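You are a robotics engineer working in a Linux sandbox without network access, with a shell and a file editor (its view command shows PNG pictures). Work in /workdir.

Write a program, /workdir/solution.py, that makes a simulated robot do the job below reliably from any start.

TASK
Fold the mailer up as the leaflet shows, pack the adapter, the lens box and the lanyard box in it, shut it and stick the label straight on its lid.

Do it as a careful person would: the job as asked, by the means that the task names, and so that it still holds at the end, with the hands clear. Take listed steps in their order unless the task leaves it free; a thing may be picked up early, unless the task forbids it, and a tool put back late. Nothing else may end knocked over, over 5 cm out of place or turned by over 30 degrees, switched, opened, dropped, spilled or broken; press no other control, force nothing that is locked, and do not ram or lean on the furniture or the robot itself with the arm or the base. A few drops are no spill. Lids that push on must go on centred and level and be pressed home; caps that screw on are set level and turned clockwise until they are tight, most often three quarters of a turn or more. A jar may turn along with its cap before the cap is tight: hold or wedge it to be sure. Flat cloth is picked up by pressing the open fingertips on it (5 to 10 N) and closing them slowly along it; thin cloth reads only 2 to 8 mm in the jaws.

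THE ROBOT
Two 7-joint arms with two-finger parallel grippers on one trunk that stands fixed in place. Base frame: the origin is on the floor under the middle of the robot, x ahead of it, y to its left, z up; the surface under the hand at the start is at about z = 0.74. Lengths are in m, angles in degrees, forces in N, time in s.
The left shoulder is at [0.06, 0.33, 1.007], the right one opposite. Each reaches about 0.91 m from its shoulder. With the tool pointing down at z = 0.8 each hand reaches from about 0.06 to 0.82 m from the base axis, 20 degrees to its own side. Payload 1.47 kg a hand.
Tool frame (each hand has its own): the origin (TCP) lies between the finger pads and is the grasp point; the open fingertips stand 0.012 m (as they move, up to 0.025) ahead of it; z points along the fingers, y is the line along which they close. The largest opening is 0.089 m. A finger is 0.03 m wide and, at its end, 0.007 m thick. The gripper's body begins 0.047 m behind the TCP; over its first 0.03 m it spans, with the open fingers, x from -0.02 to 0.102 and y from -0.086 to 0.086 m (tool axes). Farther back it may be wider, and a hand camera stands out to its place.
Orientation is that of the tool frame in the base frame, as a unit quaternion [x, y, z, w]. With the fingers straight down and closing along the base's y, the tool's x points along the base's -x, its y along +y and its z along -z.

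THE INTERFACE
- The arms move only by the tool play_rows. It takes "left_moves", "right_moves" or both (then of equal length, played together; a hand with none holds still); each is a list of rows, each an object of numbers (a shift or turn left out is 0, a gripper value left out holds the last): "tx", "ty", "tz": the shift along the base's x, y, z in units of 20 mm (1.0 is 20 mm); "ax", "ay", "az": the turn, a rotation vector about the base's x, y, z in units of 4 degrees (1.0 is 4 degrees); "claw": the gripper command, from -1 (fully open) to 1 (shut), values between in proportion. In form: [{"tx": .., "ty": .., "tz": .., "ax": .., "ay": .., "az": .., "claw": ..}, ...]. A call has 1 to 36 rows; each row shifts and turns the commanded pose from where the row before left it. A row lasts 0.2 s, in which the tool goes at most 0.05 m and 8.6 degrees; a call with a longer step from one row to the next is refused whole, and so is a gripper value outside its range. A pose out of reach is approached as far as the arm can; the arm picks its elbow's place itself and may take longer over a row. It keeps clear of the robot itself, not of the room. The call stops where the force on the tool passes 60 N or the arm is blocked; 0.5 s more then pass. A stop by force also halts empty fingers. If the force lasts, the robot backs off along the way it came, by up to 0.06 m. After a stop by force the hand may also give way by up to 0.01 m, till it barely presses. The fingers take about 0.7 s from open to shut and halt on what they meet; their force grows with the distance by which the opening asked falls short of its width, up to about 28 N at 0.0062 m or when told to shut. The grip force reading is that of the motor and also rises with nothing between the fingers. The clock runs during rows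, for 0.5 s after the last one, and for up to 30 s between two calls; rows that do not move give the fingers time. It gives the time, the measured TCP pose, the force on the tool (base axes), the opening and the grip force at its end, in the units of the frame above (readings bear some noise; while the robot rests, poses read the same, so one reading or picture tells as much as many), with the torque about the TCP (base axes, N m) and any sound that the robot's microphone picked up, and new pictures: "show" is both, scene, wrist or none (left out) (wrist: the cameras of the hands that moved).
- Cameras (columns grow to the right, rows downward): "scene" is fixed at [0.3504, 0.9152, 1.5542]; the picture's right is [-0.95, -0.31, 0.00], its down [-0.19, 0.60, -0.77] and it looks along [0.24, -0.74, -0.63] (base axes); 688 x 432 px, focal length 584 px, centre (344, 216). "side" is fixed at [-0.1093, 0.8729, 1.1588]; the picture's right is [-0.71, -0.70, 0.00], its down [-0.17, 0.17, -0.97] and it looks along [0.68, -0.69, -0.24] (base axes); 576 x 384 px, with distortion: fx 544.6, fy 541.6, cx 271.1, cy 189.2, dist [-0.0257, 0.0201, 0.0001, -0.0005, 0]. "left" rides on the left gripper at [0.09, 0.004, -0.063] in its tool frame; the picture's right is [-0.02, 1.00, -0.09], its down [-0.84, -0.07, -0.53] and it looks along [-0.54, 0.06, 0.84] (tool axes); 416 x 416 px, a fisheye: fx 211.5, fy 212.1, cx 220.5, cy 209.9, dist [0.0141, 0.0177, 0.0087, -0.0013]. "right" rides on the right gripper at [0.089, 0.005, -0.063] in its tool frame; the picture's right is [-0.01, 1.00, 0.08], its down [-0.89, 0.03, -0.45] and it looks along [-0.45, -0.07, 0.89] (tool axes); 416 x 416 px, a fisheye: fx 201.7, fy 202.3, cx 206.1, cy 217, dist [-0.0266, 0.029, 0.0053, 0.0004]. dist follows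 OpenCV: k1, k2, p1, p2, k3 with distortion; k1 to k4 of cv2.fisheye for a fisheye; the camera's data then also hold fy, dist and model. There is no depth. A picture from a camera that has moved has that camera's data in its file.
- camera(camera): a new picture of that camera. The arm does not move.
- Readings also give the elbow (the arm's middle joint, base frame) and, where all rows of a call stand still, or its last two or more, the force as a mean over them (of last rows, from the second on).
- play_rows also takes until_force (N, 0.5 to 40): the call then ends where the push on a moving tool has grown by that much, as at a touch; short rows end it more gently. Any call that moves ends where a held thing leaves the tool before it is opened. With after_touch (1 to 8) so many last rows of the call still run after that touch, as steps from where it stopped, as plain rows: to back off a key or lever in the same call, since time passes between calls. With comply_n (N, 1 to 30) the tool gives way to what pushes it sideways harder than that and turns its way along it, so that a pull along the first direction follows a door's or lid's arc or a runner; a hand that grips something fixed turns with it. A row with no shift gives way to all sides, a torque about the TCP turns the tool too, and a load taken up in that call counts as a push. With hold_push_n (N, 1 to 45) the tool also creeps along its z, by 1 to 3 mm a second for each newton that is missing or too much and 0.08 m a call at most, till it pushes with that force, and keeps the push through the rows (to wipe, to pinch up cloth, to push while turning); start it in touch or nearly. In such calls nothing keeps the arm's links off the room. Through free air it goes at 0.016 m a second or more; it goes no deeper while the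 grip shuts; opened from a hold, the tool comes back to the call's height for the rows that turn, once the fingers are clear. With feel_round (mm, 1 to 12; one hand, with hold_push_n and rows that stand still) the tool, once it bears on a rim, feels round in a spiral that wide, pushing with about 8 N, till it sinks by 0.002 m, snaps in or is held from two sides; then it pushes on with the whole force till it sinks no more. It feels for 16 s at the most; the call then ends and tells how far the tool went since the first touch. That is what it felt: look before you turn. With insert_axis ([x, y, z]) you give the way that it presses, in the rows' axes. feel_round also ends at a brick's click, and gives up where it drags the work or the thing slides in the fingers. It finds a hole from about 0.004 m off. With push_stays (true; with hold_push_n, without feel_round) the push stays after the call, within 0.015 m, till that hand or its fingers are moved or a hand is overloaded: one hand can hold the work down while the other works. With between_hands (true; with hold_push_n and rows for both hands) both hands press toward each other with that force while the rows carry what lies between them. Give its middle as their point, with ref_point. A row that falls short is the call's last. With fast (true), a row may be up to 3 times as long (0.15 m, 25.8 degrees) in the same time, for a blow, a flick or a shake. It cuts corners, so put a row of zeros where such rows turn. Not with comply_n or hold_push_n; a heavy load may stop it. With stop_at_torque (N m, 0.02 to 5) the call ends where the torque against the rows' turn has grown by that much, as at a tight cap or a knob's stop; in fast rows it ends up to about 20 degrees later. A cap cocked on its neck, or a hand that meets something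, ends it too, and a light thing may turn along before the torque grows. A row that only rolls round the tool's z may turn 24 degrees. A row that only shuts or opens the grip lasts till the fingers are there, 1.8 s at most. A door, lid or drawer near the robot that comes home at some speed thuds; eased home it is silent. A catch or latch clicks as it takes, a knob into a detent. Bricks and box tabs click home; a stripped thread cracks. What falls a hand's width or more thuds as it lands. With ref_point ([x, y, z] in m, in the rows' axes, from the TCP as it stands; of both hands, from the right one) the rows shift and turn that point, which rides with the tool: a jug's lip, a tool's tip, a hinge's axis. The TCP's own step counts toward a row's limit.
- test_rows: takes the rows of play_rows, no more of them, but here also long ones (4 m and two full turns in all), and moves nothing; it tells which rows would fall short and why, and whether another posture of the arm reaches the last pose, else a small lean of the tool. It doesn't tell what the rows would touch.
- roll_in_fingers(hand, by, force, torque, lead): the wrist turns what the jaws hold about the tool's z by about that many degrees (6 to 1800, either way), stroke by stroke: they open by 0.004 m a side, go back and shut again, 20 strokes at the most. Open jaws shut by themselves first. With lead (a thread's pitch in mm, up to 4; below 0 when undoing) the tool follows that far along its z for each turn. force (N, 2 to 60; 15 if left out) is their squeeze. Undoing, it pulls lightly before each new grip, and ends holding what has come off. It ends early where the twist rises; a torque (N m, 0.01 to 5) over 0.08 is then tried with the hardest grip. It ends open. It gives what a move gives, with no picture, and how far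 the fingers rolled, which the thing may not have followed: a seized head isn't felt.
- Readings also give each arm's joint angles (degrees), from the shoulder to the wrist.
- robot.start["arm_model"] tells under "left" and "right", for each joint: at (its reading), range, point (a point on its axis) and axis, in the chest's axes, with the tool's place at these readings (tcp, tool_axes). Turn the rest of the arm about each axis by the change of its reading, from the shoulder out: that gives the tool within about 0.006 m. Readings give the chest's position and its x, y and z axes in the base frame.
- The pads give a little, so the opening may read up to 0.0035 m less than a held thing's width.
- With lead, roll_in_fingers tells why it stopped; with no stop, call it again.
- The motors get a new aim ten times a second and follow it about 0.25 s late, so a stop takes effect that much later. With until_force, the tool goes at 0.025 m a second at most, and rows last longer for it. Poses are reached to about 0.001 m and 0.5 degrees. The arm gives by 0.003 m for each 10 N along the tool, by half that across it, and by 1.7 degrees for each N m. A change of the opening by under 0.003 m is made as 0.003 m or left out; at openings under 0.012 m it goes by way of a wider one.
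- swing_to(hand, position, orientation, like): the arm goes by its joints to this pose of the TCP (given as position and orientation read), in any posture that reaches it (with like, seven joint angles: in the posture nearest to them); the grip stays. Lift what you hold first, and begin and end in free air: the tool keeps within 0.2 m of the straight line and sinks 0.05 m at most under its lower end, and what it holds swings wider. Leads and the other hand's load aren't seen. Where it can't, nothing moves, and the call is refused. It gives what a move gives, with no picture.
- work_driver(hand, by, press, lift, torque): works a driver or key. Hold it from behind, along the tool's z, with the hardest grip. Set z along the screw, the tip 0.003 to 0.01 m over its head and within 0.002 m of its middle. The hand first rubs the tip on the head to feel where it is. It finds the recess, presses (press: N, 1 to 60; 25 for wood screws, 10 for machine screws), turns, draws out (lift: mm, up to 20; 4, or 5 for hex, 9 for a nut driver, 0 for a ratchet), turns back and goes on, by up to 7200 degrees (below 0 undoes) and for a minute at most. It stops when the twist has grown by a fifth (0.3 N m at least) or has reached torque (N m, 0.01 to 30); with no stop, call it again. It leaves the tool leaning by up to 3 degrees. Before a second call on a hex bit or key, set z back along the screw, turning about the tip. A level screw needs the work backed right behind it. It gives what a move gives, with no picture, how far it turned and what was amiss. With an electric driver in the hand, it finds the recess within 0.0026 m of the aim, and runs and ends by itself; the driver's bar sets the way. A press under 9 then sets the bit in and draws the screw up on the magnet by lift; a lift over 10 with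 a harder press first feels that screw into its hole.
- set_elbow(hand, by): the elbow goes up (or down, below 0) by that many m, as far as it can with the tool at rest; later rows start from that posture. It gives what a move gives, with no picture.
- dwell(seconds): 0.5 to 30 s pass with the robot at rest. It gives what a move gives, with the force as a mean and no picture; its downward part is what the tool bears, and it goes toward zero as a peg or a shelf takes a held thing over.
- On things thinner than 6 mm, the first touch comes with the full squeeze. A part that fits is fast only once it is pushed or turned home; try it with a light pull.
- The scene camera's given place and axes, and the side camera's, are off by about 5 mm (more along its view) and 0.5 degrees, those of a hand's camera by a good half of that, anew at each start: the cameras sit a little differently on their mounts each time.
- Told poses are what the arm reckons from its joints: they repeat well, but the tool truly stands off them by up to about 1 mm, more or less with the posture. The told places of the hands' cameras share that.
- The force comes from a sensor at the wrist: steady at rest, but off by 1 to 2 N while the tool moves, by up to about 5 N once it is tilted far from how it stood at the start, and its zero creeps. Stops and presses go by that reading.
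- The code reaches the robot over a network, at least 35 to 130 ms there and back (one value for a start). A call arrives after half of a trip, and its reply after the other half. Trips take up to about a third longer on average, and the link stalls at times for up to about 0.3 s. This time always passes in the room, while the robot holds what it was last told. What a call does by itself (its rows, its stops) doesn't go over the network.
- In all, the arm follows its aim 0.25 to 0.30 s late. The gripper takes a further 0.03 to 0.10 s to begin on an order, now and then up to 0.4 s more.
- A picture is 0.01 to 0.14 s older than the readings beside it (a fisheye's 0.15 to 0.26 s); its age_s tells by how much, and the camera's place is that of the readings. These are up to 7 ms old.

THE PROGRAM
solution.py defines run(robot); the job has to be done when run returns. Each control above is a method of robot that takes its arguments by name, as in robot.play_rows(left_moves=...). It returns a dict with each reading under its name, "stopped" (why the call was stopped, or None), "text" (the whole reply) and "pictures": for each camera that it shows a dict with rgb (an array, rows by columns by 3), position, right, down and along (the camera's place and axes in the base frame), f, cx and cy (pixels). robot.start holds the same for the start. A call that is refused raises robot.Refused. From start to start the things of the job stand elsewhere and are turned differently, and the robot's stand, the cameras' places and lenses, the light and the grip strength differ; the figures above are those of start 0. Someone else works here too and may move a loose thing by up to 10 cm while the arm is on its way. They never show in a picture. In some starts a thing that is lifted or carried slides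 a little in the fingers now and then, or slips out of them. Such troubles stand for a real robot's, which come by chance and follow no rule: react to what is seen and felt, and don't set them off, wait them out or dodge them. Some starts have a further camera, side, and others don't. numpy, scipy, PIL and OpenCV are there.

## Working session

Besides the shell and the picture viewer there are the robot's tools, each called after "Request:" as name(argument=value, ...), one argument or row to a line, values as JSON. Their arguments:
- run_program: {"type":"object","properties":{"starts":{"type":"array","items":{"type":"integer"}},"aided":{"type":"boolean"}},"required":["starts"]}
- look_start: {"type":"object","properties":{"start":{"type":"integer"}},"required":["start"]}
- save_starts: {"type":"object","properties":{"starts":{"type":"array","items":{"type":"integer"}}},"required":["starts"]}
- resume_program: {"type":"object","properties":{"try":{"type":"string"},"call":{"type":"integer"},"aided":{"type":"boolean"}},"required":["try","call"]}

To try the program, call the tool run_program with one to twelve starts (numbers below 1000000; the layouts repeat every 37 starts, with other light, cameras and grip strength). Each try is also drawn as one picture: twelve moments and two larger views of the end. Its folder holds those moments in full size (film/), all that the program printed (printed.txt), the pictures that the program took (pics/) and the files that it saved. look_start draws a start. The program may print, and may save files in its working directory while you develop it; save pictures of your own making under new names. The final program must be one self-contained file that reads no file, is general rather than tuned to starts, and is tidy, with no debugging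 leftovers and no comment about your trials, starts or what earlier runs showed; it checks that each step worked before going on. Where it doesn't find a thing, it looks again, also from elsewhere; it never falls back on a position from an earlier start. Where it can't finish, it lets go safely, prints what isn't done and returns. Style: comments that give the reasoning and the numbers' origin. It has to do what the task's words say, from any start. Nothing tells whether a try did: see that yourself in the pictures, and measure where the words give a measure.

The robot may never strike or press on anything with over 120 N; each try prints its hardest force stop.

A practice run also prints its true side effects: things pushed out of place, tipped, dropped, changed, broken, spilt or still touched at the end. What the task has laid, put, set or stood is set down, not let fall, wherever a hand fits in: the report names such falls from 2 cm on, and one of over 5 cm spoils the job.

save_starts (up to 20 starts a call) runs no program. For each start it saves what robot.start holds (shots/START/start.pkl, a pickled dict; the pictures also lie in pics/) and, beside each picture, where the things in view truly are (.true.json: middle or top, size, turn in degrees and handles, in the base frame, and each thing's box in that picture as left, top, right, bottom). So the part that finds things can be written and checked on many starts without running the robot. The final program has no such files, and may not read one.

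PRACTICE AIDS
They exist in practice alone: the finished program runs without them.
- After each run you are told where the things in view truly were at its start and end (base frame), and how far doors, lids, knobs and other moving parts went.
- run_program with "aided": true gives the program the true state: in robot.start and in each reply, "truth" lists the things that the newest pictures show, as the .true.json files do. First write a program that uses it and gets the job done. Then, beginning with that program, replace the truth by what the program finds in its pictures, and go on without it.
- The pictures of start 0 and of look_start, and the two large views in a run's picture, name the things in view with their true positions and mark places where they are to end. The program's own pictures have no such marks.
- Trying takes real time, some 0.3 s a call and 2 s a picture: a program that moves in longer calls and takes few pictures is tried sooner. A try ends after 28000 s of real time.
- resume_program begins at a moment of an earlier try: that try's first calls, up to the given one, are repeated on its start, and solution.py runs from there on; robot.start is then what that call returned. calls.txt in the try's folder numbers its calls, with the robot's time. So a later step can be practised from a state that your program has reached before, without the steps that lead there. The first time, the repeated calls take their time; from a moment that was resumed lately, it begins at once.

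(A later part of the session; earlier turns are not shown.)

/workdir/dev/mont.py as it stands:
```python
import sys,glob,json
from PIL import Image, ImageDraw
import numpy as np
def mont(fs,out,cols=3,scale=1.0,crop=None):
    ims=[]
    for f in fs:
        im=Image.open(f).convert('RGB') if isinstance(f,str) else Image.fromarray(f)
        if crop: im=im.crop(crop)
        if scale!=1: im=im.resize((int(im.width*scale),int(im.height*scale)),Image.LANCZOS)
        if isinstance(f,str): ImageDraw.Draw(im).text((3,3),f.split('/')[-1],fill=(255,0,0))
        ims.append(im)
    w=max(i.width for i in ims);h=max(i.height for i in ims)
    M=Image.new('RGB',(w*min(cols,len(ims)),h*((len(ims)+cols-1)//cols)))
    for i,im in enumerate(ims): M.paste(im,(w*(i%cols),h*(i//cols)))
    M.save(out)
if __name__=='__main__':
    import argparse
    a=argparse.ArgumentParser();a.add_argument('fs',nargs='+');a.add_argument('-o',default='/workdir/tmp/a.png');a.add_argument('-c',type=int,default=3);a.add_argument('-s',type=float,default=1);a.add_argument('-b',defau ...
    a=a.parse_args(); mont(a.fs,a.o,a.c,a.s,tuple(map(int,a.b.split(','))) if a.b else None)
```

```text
truly, at the start (base frame, m): mailer middle [0.59, 0.006, 0.739], turned -81.0 degrees; adapter middle [0.588, 0.291, 0.754], turned -144.0 degrees; mailer inside top [0.594, 0.007, 0.74], turned -81.0 degrees; lens box middle [0.515, 0.351, 0.753], turned 38.0 degrees; lanyard box middle [0.673, 0.26, 0.75], turned 44.0 degrees; label middle [0.653, -0.31, 0.813], turned -67.0 degrees; mailer right front ear middle [0.534, -0.113, 0.739], turned to -0.0 degrees (shut 90.0, open 0.0); mailer front wall middle [0.516, -0.005, 0.739], turned to 0.0 degrees (shut 90.0, open 0.0); mailer right outer wall middle [0.609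, -0.115, 0.739], turned to -0.0 degrees (shut 90.0, open 0.0); mailer right wall top middle [0.614, -0.147, 0.739], turned to -0.0 degrees (shut 90.0, open 0.0); mailer right inner wall middle [0.618, -0.178, 0.739], turned to -0.0 degrees (shut 90.0, open 0.0); mailer left front ear middle [0.501, 0.104, 0.739], turned to -0.0 degrees (shut 90.0, open 0.0); mailer left inner wall middle [0.563, 0.191, 0.739], turned to -0.0 degrees (shut 90.0, open 0.0); mailer left wall top middle [0.567, 0.159, 0.739], turned to -0.0 degrees (shut 90.0, open 0.0); mailer left outer wall middle [0.572, 0.127, 0.739], turned to -0.0 degrees (shut 90.0, open 0.0); mailer right back ear middle [0.68, -0.091, 0.739], turned to 0.0 degrees (shut 90.0, open 0.0)
truly, at the end (base frame, m): mailer middle [0.529, 0.046, 0.739], turned -83.0 degrees; adapter middle [0.533, 0.047, 0.753], turned 98.0 degrees; mailer inside top [0.533, 0.046, 0.74], turned -83.0 degrees; lens box middle [0.539, -0.006, 0.752], turned -82.0 degrees; lanyard box middle [0.525, 0.098, 0.749], turned -82.0 degrees; label middle [0.531, 0.03, 0.796], turned -83.0 degrees; picking tray middle [0.608, 0.303, 0.742], turned -112.0 degrees; mailer left wall top middle [0.518, 0.135, 0.796], turned to 94.2 degrees (shut 90.0, open 0.0); label feeder middle [0.702, -0.29, 0.775], turned -67.0 degrees; mailer left outer wall middle [0.518, 0.139, 0.768], turned to 89.5 degrees (shut 90.0, open 0.0); mailer left front ear middle [0.492, 0.132, 0.766], turned to 89.4 degrees (shut 90.0, open 0.0); mailer left inner wall middle [0.519, 0.132, 0.768], turned to 85.0 degrees (shut 90.0, open 0.0); mailer left lid wing middle [0.521, 0.127, 0.774], turned to 92.2 degrees (shut 90.0, open 0.0); mailer left back ear middle [0.544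, 0.139, 0.766], turned to 89.4 degrees (shut 90.0, open 0.0); mailer lid middle [0.529, 0.046, 0.794], turned to 91.5 degrees (shut 90.0, open 0.0); mailer right wall top middle [0.54, -0.044, 0.796], turned to 94.6 degrees (shut 90.0, open 0.0)
truly, parts that move: mailer right front ear turns from 90 (shut) to 0 (open) degrees: -0 at the start, -44.6 to 155.8 on the way, 89.4 at the end; mailer front wall turns from 90 (shut) to 0 (open) degrees: 0 at the start, 0 to 151.1 on the way, 89.1 at the end; mailer right outer wall turns from 90 (shut) to 0 (open) degrees: -0 at the start, -1.8 to 90.4 on the way, 89.5 at the end; mailer right wall top turns from 90 (shut) to 0 (open) degrees: -0 at the start, -0.4 to 99.1 on the way, 94.6 at the end; mailer right inner wall turns from 90 (shut) to 0 (open) degrees: -0 at the start, -1.4 to 109.6 on the way, 84.7 at the end; mailer left front ear turns from 90 (shut) to 0 (open) degrees: -0 at the start, -44.6 to 152.1 on the way, 89.4 at the end; mailer left inner wall turns from 90 (shut) to 0 (open) degrees: -0 at the start, -0.7 to 108.8 on the way, 85 at the end; mailer left wall top turns from 90 (shut) to 0 (open) degrees: -0 at the start, -0.4 to 97.2 on the way, 94.2 at the end
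The mailer is packed, shut and labelled.

start 118: the program ran to its end; ended at 927 s after 440 calls; force stops 0; side effects: none; picture: runs/096_start118/film.png
truly, at the start (base frame, m): mailer middle [0.57, -0.02, 0.736], turned 135.0 degrees; adapter middle [0.515, 0.421, 0.753], turned -135.0 degrees; mailer inside top [0.567, -0.023, 0.737], turned 135.0 degrees; lens box middle [0.52, 0.325, 0.75], turned 32.0 degrees; lanyard box middle [0.548, 0.249, 0.748], turned -102.0 degrees; label middle [0.555, -0.272, 0.81], turned -109.0 degrees; mailer lid middle [0.464, -0.125, 0.736], turned to -0.0 degrees (shut 90.0, open 0.0); mailer tuck flap middle [0.414, -0.175, 0.736], turned to -0.0 degrees (shut 90.0, open 0.0); mailer back wall middle [0.516, -0.074, 0.736], turned to -0.0 degrees (shut 90.0, open 0.0); mailer right lid wing middle [0.392, -0.052, 0.736], turned to 0.0 degrees (shut 90.0, open 0.0); mailer right back ear middle [0.44, 0.006, 0.736], turned to 0.0 degrees (shut 90.0, open 0.0); mailer left lid wing middle [0.536, -0.198, 0.736], turned to 0.0 degrees (shut 90.0, open 0.0); mailer left back ear middle [0.595, -0.151, 0.736], turned to 0.0 degrees (shut 90.0, open 0.0); mailer right outer wall middle [0.484, 0.067, 0.736], turned to -0.0 degrees (shut 90.0, open 0.0); label feeder middle [0.605, -0.29, 0.772], turned -109.0 degrees; mailer right wall top middle [0.461, 0.09, 0.736], turned to -0.0 degrees (shut 90.0, open 0.0)
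truly, at the end (base frame, m): mailer middle [0.464, 0.031, 0.736], turned -105.0 degrees; adapter middle [0.464, 0.031, 0.752], turned 75.0 degrees; mailer inside top [0.467, 0.03, 0.737], turned -105.0 degrees; lens box middle [0.452, -0.022, 0.749], turned -103.0 degrees; lanyard box middle [0.479, 0.077, 0.747], turned 75.0 degrees; label middle [0.46, 0.015, 0.794], turned -105.0 degrees; picking tray middle [0.53, 0.348, 0.74], turned 179.0 degrees; label feeder middle [0.605, -0.29, 0.772], turned -109.0 degrees; mailer left wall top middle [0.487, 0.118, 0.794], turned to 94.1 degrees (shut 90.0, open 0.0); mailer left front ear middle [0.461, 0.125, 0.764], turned to 89.4 degrees (shut 90.0, open 0.0); mailer left outer wall middle [0.487, 0.121, 0.765], turned to 89.5 degrees (shut 90.0, open 0.0); mailer left inner wall middle [0.486, 0.114, 0.765], turned to 85.2 degrees (shut 90.0, open 0.0); mailer left lid wing middle [0.486, 0.109, 0.771], turned to 92.9 degrees (shut 90.0, open 0.0); mailer left back ear middle [0.512, 0.111, 0.763], turned to 89.4 degrees (shut 90.0, open 0.0); mailer right wall top middle [0.44, -0.056, 0.794], turned to 94.0 degrees (shut 90.0, open 0.0); mailer right back ear middle [0.465, -0.063, 0.763], turned to 89.4 degrees (shut 90.0, open 0.0)
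truly, parts that move: mailer lid turns from 90 (shut) to 0 (open) degrees: -0 at the start, -2.1 to 91.5 on the way, 91.5 at the end; mailer tuck flap turns from 90 (shut) to 0 (open) degrees: -0 at the start, -3.7 to 123 on the way, 88.1 at the end; mailer back wall turns from 90 (shut) to 0 (open) degrees: -0 at the start, -0 to 150.1 on the way, 91.3 at the end; mailer right lid wing turns from 90 (shut) to 0 (open) degrees: 0 at the start, -1.5 to 164.4 on the way, 93.2 at the end; mailer right back ear turns from 90 (shut) to 0 (open) degrees: 0 at the start, -35.5 to 154.8 on the way, 89.4 at the end; mailer left lid wing turns from 90 (shut) to 0 (open) degrees: 0 at the start, 0 to 164.8 on the way, 92.9 at the end; mailer left back ear turns from 90 (shut) to 0 (open) degrees: 0 at the start, -15.4 to 145.3 on the way, 89.4 at the end; mailer right outer wall turns from 90 (shut) to 0 (open) degrees: -0 at the start, -0 to 90.4 on the way, 89.5 at the end
Trying to pack the lanyard box: stopped in row 4 (left hand): the held thing left the tool; the commanded pose is now the measured one.
The mailer is packed, shut and labelled.

start 121: the program ran to its end; ended at 872 s after 406 calls; force stops 0; side effects: none; picture: runs/096_start121/film.png
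truly, at the start (base frame, m): mailer middle [0.555, -0.043, 0.74], turned -120.0 degrees; adapter middle [0.597, 0.344, 0.755], turned -172.0 degrees; mailer inside top [0.559, -0.045, 0.741], turned -120.0 degrees; lens box middle [0.658, 0.279, 0.754], turned 154.0 degrees; lanyard box middle [0.724, 0.185, 0.752], turned -130.0 degrees; label middle [0.499, -0.389, 0.814], turned -123.0 degrees; mailer right wall top middle [0.478, -0.178, 0.74], turned to -0.0 degrees (shut 90.0, open 0.0); mailer right front ear middle [0.436, -0.102, 0.74], turned to -0.0 degrees (shut 90.0, open 0.0); mailer right inner wall middle [0.463, -0.205, 0.74], turned to -0.0 degrees (shut 90.0, open 0.0); mailer right outer wall middle [0.494, -0.149, 0.74], turned to -0.0 degrees (shut 90.0, open 0.0); mailer right back ear middle [0.565, -0.175, 0.74], turned to 0.0 degrees (shut 90.0, open 0.0); mailer front wall middle [0.49, -0.006, 0.74], turned to 0.0 degrees (shut 90.0, open 0.0); mailer back wall middle [0.621, -0.081, 0.74], turned to -0.0 degrees (shut 90.0, open 0.0); mailer right lid wing middle [0.634, -0.207, 0.74], turned to 0.0 degrees (shut 90.0, open 0.0); mailer left front ear middle [0.546, 0.089, 0.74], turned to -0.0 degrees (shut 90.0, open 0.0); label feeder middle [0.544, -0.418, 0.776], turned -123.0 degrees
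truly, at the end (base frame, m): mailer middle [0.515, -0.03, 0.74], turned -92.0 degrees; adapter middle [0.519, -0.026, 0.754], turned 89.0 degrees; mailer inside top [0.519, -0.03, 0.741], turned -92.0 degrees; lens box middle [0.517, -0.077, 0.752], turned -91.0 degrees; lanyard box middle [0.52, 0.022, 0.751], turned -93.0 degrees; label middle [0.514, -0.047, 0.798], turned -93.0 degrees; label feeder middle [0.544, -0.418, 0.776], turned -123.0 degrees; mailer right wall top middle [0.512, -0.12, 0.797], turned to 94.8 degrees (shut 90.0, open 0.0); picking tray middle [0.664, 0.268, 0.744], turned -140.0 degrees; mailer right outer wall middle [0.512, -0.124, 0.769], turned to 89.5 degrees (shut 90.0, open 0.0); mailer right front ear middle [0.485, -0.119, 0.767], turned to 89.4 degrees (shut 90.0, open 0.0); mailer right inner wall middle [0.512, -0.117, 0.769], turned to 84.5 degrees (shut 90.0, open 0.0); mailer right lid wing middle [0.514, -0.111, 0.775], turned to 93.5 degrees (shut 90.0, open 0.0); mailer right back ear middle [0.538, -0.121, 0.767], turned to 89.4 degrees (shut 90.0, open 0.0); mailer left wall top middle [0.519, 0.06, 0.797], turned to 94.3 degrees (shut 90.0, open 0.0); mailer left outer wall middle [0.519, 0.063, 0.769], turned to 89.5 degrees (shut 90.0, open 0.0)
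truly, parts that move: mailer right wall top turns from 90 (shut) to 0 (open) degrees: -0 at the start, -0.4 to 99.1 on the way, 94.8 at the end; mailer right front ear turns from 90 (shut) to 0 (open) degrees: -0 at the start, -35.4 to 154 on the way, 89.4 at the end; mailer right inner wall turns from 90 (shut) to 0 (open) degrees: -0 at the start, -1.2 to 105.4 on the way, 84.5 at the end; mailer right outer wall turns from 90 (shut) to 0 (open) degrees: -0 at the start, -3 to 90.4 on the way, 89.5 at the end; mailer right back ear turns from 90 (shut) to 0 (open) degrees: 0 at the start, -30.2 to 159 on the way, 89.4 at the end; mailer front wall turns from 90 (shut) to 0 (open) degrees: 0 at the start, 0 to 148.8 on the way, 89.1 at the end; mailer back wall turns from 90 (shut) to 0 (open) degrees: -0 at the start, -0 to 149.5 on the way, 91.3 at the end; mailer right lid wing turns from 90 (shut) to 0 (open) degrees: 0 at the start, -6.6 to 164.9 on the way, 93.5 at the end
The mailer is packed, shut and labelled.

start 135: the program ran to its end; ended at 890 s after 406 calls; force stops 0; side effects: none; picture: runs/096_start135/film.png
truly, at the start (base frame, m): mailer middle [0.531, -0.266, 0.747], turned -96.0 degrees; adapter middle [0.726, 0.182, 0.764], turned 27.0 degrees; mailer inside top [0.535, -0.266, 0.749], turned -96.0 degrees; lens box middle [0.65, 0.165, 0.761], turned 134.0 degrees; lanyard box middle [0.552, 0.132, 0.759], turned 21.0 degrees; label middle [0.562, -0.487, 0.821], turned -112.0 degrees; mailer front wall middle [0.456, -0.257, 0.747], turned to 0.0 degrees (shut 90.0, open 0.0); mailer right outer wall middle [0.518, -0.387, 0.747], turned to -0.0 degrees (shut 90.0, open 0.0); mailer right front ear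 middle [0.445, -0.367, 0.747], turned to -0.0 degrees (shut 90.0, open 0.0); mailer back wall middle [0.606, -0.274, 0.747], turned to -0.0 degrees (shut 90.0, open 0.0); mailer right back ear middle [0.592, -0.383, 0.747], turned to 0.0 degrees (shut 90.0, open 0.0); mailer right wall top middle [0.514, -0.42, 0.747], turned to -0.0 degrees (shut 90.0, open 0.0); mailer right inner wall middle [0.511, -0.451, 0.747], turned to -0.0 degrees (shut 90.0, open 0.0); mailer left front ear middle [0.469, -0.148, 0.747], turned to -0.0 degrees (shut 90.0, open 0.0); mailer left outer wall middle [0.544, -0.144, 0.747], turned to -0.0 degrees (shut 90.0, open 0.0); mailer lid middle [0.679, -0.282, 0.747], turned to -0.0 degrees (shut 90.0, open 0.0)
truly, at the end (base frame, m): mailer middle [0.51, -0.089, 0.747], turned -92.0 degrees; adapter middle [0.518, -0.086, 0.762], turned 90.0 degrees; mailer inside top [0.514, -0.089, 0.749], turned -92.0 degrees; lens box middle [0.516, -0.138, 0.76], turned -90.0 degrees; lanyard box middle [0.517, -0.036, 0.758], turned 89.0 degrees; label middle [0.51, -0.104, 0.806], turned -92.0 degrees; label feeder middle [0.611, -0.507, 0.783], turned -112.0 degrees; mailer right wall top middle [0.507, -0.179, 0.805], turned to 94.4 degrees (shut 90.0, open 0.0); mailer right outer wall middle [0.507, -0.182, 0.777], turned to 89.5 degrees (shut 90.0, open 0.0); mailer right front ear middle [0.48, -0.178, 0.775], turned to 89.4 degrees (shut 90.0, open 0.0); mailer right inner wall middle [0.507, -0.175, 0.777], turned to 84.9 degrees (shut 90.0, open 0.0); mailer right lid wing middle [0.509, -0.17, 0.782], turned to 92.7 degrees (shut 90.0, open 0.0); mailer right back ear middle [0.533, -0.18, 0.774], turned to 89.4 degrees (shut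 90.0, open 0.0); mailer lid middle [0.51, -0.089, 0.803], turned to 91.5 degrees (shut 90.0, open 0.0); mailer front wall middle [0.463, -0.088, 0.776], turned to 89.2 degrees (shut 90.0, open 0.0); mailer tuck flap middle [0.466, -0.088, 0.776], turned to 88.0 degrees (shut 90.0, open 0.0)
truly, parts that move: mailer front wall turns from 90 (shut) to 0 (open) degrees: 0 at the start, 0 to 152.9 on the way, 89.2 at the end; mailer right outer wall turns from 90 (shut) to 0 (open) degrees: -0 at the start, -2.5 to 90.4 on the way, 89.5 at the end; mailer right front ear turns from 90 (shut) to 0 (open) degrees: -0 at the start, -51.1 to 150.2 on the way, 89.4 at the end; mailer back wall turns from 90 (shut) to 0 (open) degrees: -0 at the start, -0 to 144.3 on the way, 91.2 at the end; mailer right back ear turns from 90 (shut) to 0 (open) degrees: 0 at the start, -13.8 to 158.7 on the way, 89.4 at the end; mailer right wall top turns from 90 (shut) to 0 (open) degrees: -0 at the start, -0.3 to 99.1 on the way, 94.4 at the end; mailer right inner wall turns from 90 (shut) to 0 (open) degrees: -0 at the start, -1.2 to 105.5 on the way, 84.9 at the end; mailer left front ear turns from 90 (shut) to 0 (open) degrees: -0 at the start, -51.1 to 151.6 on the way, 89.4 at the end
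The mailer is packed, shut and labelled.

start 146: the program ran to its end; ended at 1015 s after 498 calls; force stops 1, the hardest at 60 N; side effects: none; picture: runs/096_start146/film.png
truly, at the start (base frame, m): mailer middle [0.489, -0.04, 0.739], turned -76.0 degrees; adapter middle [0.519, 0.426, 0.755], turned 21.0 degrees; mailer inside top [0.493, -0.039, 0.741], turned -76.0 degrees; lens box middle [0.563, 0.35, 0.753], turned 6.0 degrees; lanyard box middle [0.586, 0.26, 0.751], turned 24.0 degrees; label middle [0.481, -0.373, 0.813], turned -79.0 degrees; mailer left inner wall middle [0.444, 0.141, 0.739], turned to -0.0 degrees (shut 90.0, open 0.0); mailer left wall top middle [0.451, 0.11, 0.739], turned to -0.0 degrees (shut 90.0, open 0.0); mailer left outer wall middle [0.459, 0.079, 0.739], turned to -0.0 degrees (shut 90.0, open 0.0); mailer left front ear middle [0.39, 0.049, 0.739], turned to -0.0 degrees (shut 90.0, open 0.0); mailer left back ear middle [0.534, 0.084, 0.739], turned to 0.0 degrees (shut 90.0, open 0.0); mailer front wall middle [0.416, -0.058, 0.739], turned to 0.0 degrees (shut 90.0, open 0.0); picking tray middle [0.548, 0.356, 0.743], turned -161.0 degrees; mailer right front ear middle [0.444, -0.165, 0.739], turned to -0.0 degrees (shut 90.0, open 0.0); mailer left lid wing middle [0.609, 0.096, 0.739], turned to 0.0 degrees (shut 90.0, open 0.0); mailer right outer wall middle [0.518, -0.159, 0.739], turned to -0.0 degrees (shut 90.0, open 0.0)
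truly, at the end (base frame, m): mailer middle [0.501, 0.009, 0.739], turned -89.0 degrees; adapter middle [0.508, 0.013, 0.754], turned -89.0 degrees; mailer inside top [0.505, 0.009, 0.741], turned -89.0 degrees; lens box middle [0.508, -0.04, 0.752], turned -88.0 degrees; lanyard box middle [0.506, 0.064, 0.75], turned -92.0 degrees; label middle [0.501, -0.004, 0.797], turned -90.0 degrees; label feeder middle [0.533, -0.363, 0.775], turned -79.0 degrees; picking tray middle [0.548, 0.356, 0.743], turned -161.0 degrees; mailer left wall top middle [0.5, 0.099, 0.797], turned to 91.1 degrees (shut 90.0, open 0.0); mailer left outer wall middle [0.5, 0.103, 0.769], turned to 89.5 degrees (shut 90.0, open 0.0); mailer left front ear middle [0.473, 0.099, 0.767], turned to 89.4 degrees (shut 90.0, open 0.0); mailer right wall top middle [0.503, -0.081, 0.797], turned to 94.6 degrees (shut 90.0, open 0.0); mailer left inner wall middle [0.5, 0.096, 0.769], turned to 88.2 degrees (shut 90.0, open 0.0); mailer left lid wing middle [0.502, 0.09, 0.774], turned to 92.9 degrees (shut 90.0, open 0.0); mailer left back ear middle [0.526, 0.1, 0.766], turned to 89.4 degrees (shut 90.0, open 0.0); mailer right outer wall middle [0.503, -0.084, 0.769], turned to 89.5 degrees (shut 90.0, open 0.0)
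truly, parts that move: mailer left inner wall turns from 90 (shut) to 0 (open) degrees: -0 at the start, -0 to 110.1 on the way, 88.2 at the end; mailer left wall top turns from 90 (shut) to 0 (open) degrees: -0 at the start, -0 to 98.8 on the way, 91.1 at the end; mailer left outer wall turns from 90 (shut) to 0 (open) degrees: -0 at the start, -4.1 to 90.4 on the way, 89.5 at the end; mailer left front ear turns from 90 (shut) to 0 (open) degrees: -0 at the start, -49 to 154.9 on the way, 89.4 at the end; mailer left back ear turns from 90 (shut) to 0 (open) degrees: 0 at the start, -11.5 to 147.4 on the way, 89.4 at the end; mailer front wall turns from 90 (shut) to 0 (open) degrees: 0 at the start, 0 to 152.2 on the way, 89.1 at the end; mailer right front ear turns from 90 (shut) to 0 (open) degrees: -0 at the start, -49 to 152.1 on the way, 89.4 at the end; mailer left lid wing turns from 90 (shut) to 0 (open) degrees: 0 at the start, 0 to 164.8 on the way, 92.9 at the end
Trying to fold the left side: an ear does not stay in.
Trying to fold the right side: stopped in row 6 (right hand): the force on the tool passed its limit at 60 N (the readings are from after the stop); the commanded pose is now the measured one.
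Trying to pack the lanyard box: the lanyard box is not in the jaws.
The mailer is packed, shut and labelled.

start 114: the program ran to its end; ended at 897 s after 409 calls; force stops 0; side effects: none; picture: runs/096_start114/film.png
truly, at the start (base frame, m): mailer middle [0.532, 0.009, 0.741], turned -115.0 degrees; adapter middle [0.497, 0.399, 0.756], turned 119.0 degrees; mailer inside top [0.535, 0.008, 0.743], turned -115.0 degrees; lens box middle [0.401, 0.361, 0.755], turned 22.0 degrees; lanyard box middle [0.597, 0.384, 0.752], turned -85.0 degrees; label middle [0.628, -0.334, 0.815], turned -52.0 degrees; mailer right front ear middle [0.418, -0.058, 0.741], turned to -0.0 degrees (shut 90.0, open 0.0); mailer right outer wall middle [0.479, -0.101, 0.741], turned to -0.0 degrees (shut 90.0, open 0.0); mailer right wall top middle [0.466, -0.131, 0.741], turned to -0.0 degrees (shut 90.0, open 0.0); mailer front wall middle [0.464, 0.042, 0.741], turned to 0.0 degrees (shut 90.0, open 0.0); mailer right inner wall middle [0.452, -0.159, 0.741], turned to -0.0 degrees (shut 90.0, open 0.0); mailer right back ear middle [0.552, -0.122, 0.741], turned to 0.0 degrees (shut 90.0, open 0.0); mailer back wall middle [0.6, -0.023, 0.741], turned to -0.0 degrees (shut 90.0, open 0.0); mailer right lid wing middle [0.623, -0.147, 0.741], turned to 0.0 degrees (shut 90.0, open 0.0); mailer left front ear middle [0.512, 0.14, 0.741], turned to -0.0 degrees (shut 90.0, open 0.0); mailer lid middle [0.667, -0.054, 0.741], turned to -0.0 degrees (shut 90.0, open 0.0)
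truly, at the end (base frame, m): mailer middle [0.471, 0.017, 0.741], turned -91.0 degrees; adapter middle [0.477, 0.021, 0.755], turned -91.0 degrees; mailer inside top [0.475, 0.017, 0.743], turned -91.0 degrees; lens box middle [0.471, -0.033, 0.754], turned -90.0 degrees; lanyard box middle [0.476, 0.072, 0.751], turned 88.0 degrees; label middle [0.471, 0.002, 0.799], turned -92.0 degrees; picking tray middle [0.505, 0.377, 0.744], turned -78.0 degrees; label feeder middle [0.67, -0.301, 0.777], turned -52.0 degrees; mailer left wall top middle [0.472, 0.107, 0.799], turned to 94.1 degrees (shut 90.0, open 0.0); mailer left outer wall middle [0.472, 0.111, 0.77], turned to 89.5 degrees (shut 90.0, open 0.0); mailer left front ear middle [0.446, 0.108, 0.769], turned to 89.4 degrees (shut 90.0, open 0.0); mailer left inner wall middle [0.472, 0.104, 0.771], turned to 85.2 degrees (shut 90.0, open 0.0); mailer left back ear middle [0.498, 0.107, 0.768], turned to 89.4 degrees (shut 90.0, open 0.0); mailer left lid wing middle [0.474, 0.099, 0.776], turned to 91.8 degrees (shut 90.0, open 0.0); mailer right wall top middle [0.469, -0.073, 0.799], turned to 94.6 degrees (shut 90.0, open 0.0); mailer right outer wall middle [0.469, -0.076, 0.77], turned to 89.5 degrees (shut 90.0, open 0.0)
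truly, parts that move: mailer right front ear turns from 90 (shut) to 0 (open) degrees: -0 at the start, -42.9 to 150.4 on the way, 89.4 at the end; mailer right outer wall turns from 90 (shut) to 0 (open) degrees: -0 at the start, -0 to 90.4 on the way, 89.5 at the end; mailer right wall top turns from 90 (shut) to 0 (open) degrees: -0 at the start, -0.4 to 99.1 on the way, 94.6 at the end; mailer front wall turns from 90 (shut) to 0 (open) degrees: 0 at the start, 0 to 150.6 on the way, 89.1 at the end; mailer right inner wall turns from 90 (shut) to 0 (open) degrees: -0 at the start, -0.7 to 109.5 on the way, 84.7 at the end; mailer right back ear turns from 90 (shut) to 0 (open) degrees: 0 at the start, -37.3 to 159.2 on the way, 89.4 at the end; mailer back wall turns from 90 (shut) to 0 (open) degrees: -0 at the start, -0 to 151.3 on the way, 91.3 at the end; mailer right lid wing turns from 90 (shut) to 0 (open) degrees: 0 at the start, -4.4 to 165.2 on the way, 93.6 at the end
The mailer is packed, shut and labelled.
```

```bash
cd /workdir; cp solution.py tmp/solution_096.py; cp -r src tmp/src_096; ls runs/096_start147 runs/096_start147/film; ls runs/096_start147/pics | tail -8; python - <<'E'
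import glob,sys; sys.path.insert(0,'dev')
from PIL import Image; import numpy as np
from mont import mont
ims=[]
for s in (147,140,141):
    f=sorted(glob.glob(f'runs/096_start{s}/pics/*left.png'))[-1]; ims.append(np.array(Image.open(f).convert('RGB').crop((40,30,400,330)).resize((540,450))))
mont(ims,'tmp/a.png',3)
E
```

```text
runs/096_start147:
calls.txt
film
film.png
pics
printed.txt
solution.py

runs/096_start147/film:
00_0s.png
01_40s.png
02_62s.png
03_101s.png
04_151s.png
05_222s.png
06_276s.png
07_379s.png
08_523s.png
09_683s.png
10_760s.png
11_876s.png
434_right.json
434_right.png
449_left.json
449_left.png
455_left.json
455_left.png
469_left.json
469_left.png
```

View /workdir/tmp/a.png

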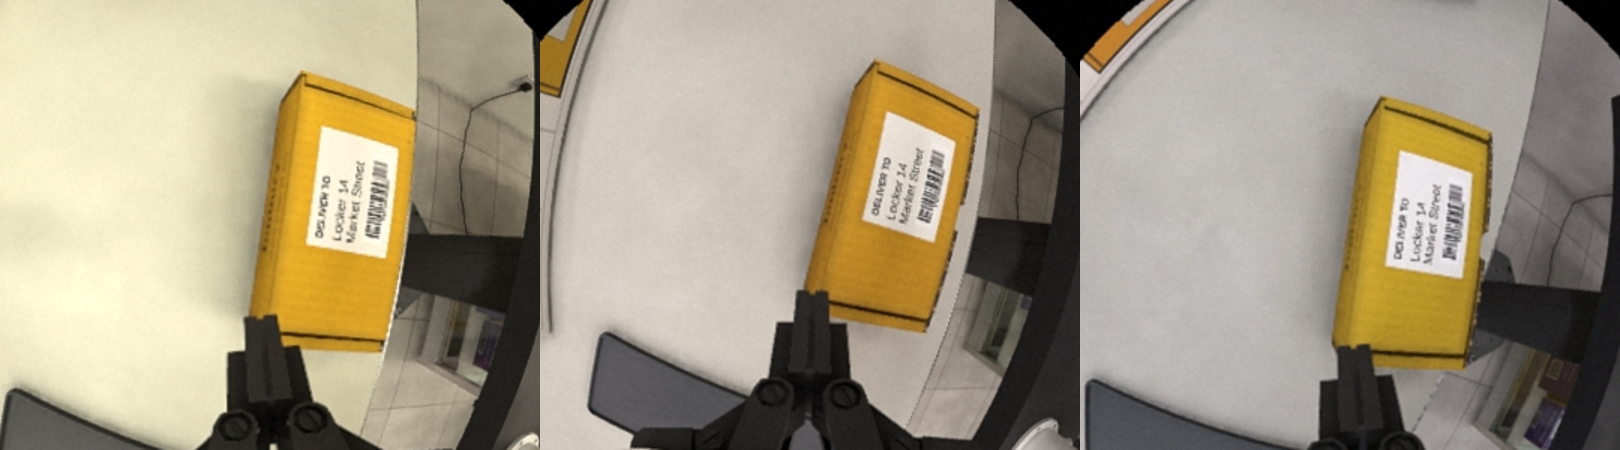

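View /workdir/runs/096_start147/film.png

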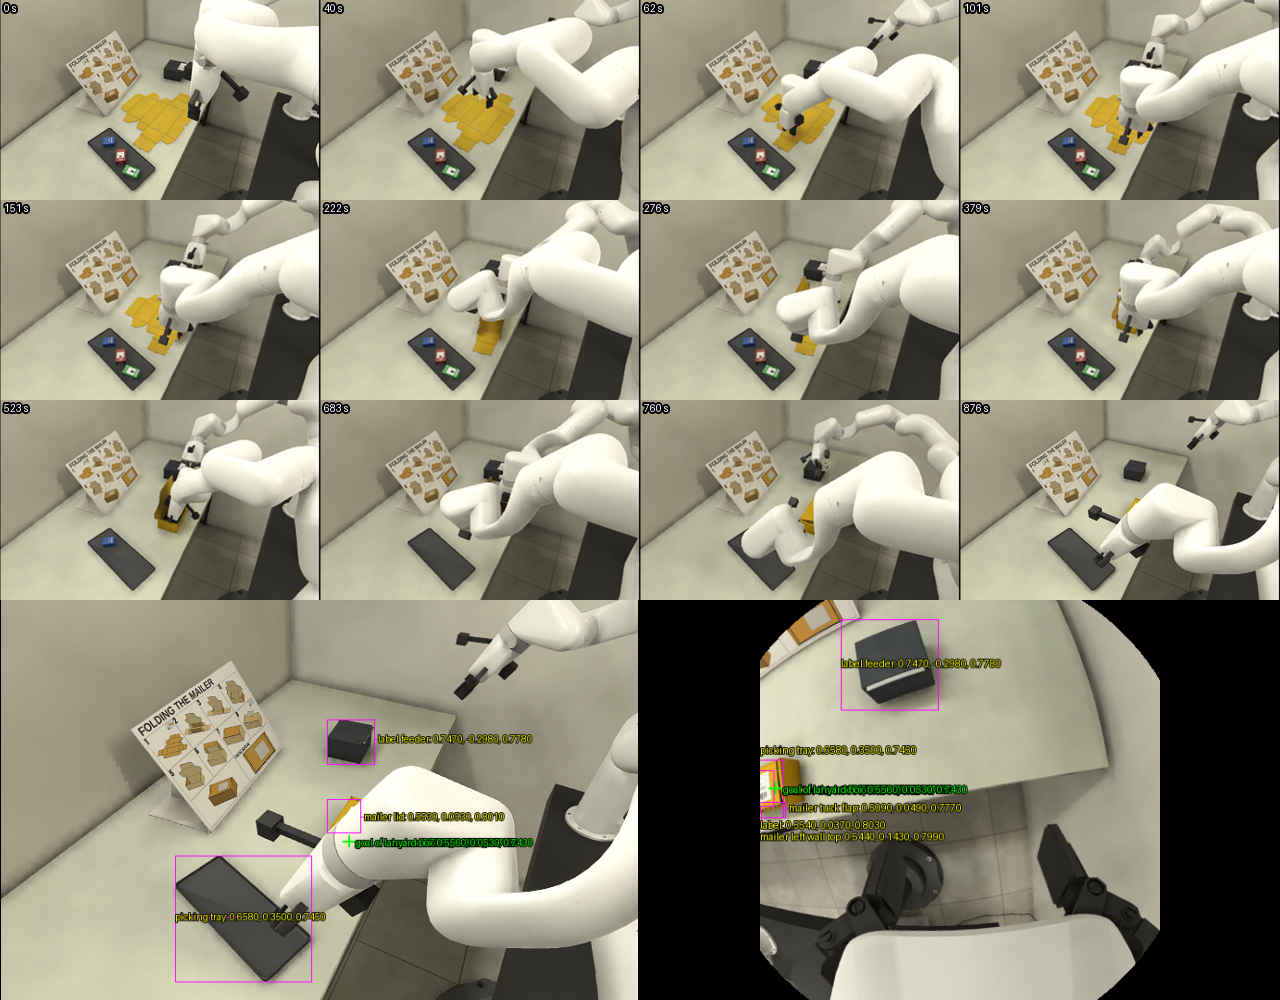

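```bash
cd /workdir; grep -n -i "stop\|limit" runs/096_start146/calls.txt | cut -c1-220 | head; sed -n 1,3p runs/096_start146/calls.txt | cut -c1-250; ls runs/096_start146/pics | grep png | tr '\n' ' ' | cut -c1-700
```

```text
1 5.6 s play_rows
2 6.8 s swing_to
3 7.9 s dwell
000_left.png 000_right.png 000_scene.png 000_side.png 005_right.png 010_left.png 017_left.png 022_left.png 027_left.png 032_right.png 037_right.png 041_right.png 051_right.png 054_left.png 059_right.png 067_right.png 077_left.png 082_right.png 096_right.png 103_left.png 121_left.png 125_left.png 141_right.png 155_left.png 159_left.png 168_left.png 182_left.png 197_left.png 210_left.png 217_left.png 221_left.png 229_left.png 233_left.png 249_right.png 263_right.png 281_right.png 294_right.png 300_right.png 304_right.png 318_left.png 323_left.png 331_right.png 339_right.png 343_left.png 348_left.png 370_right.png 373_left.png 377_left.png 385_right.png 394_right.png 397_left.png 401_left.png 4
```

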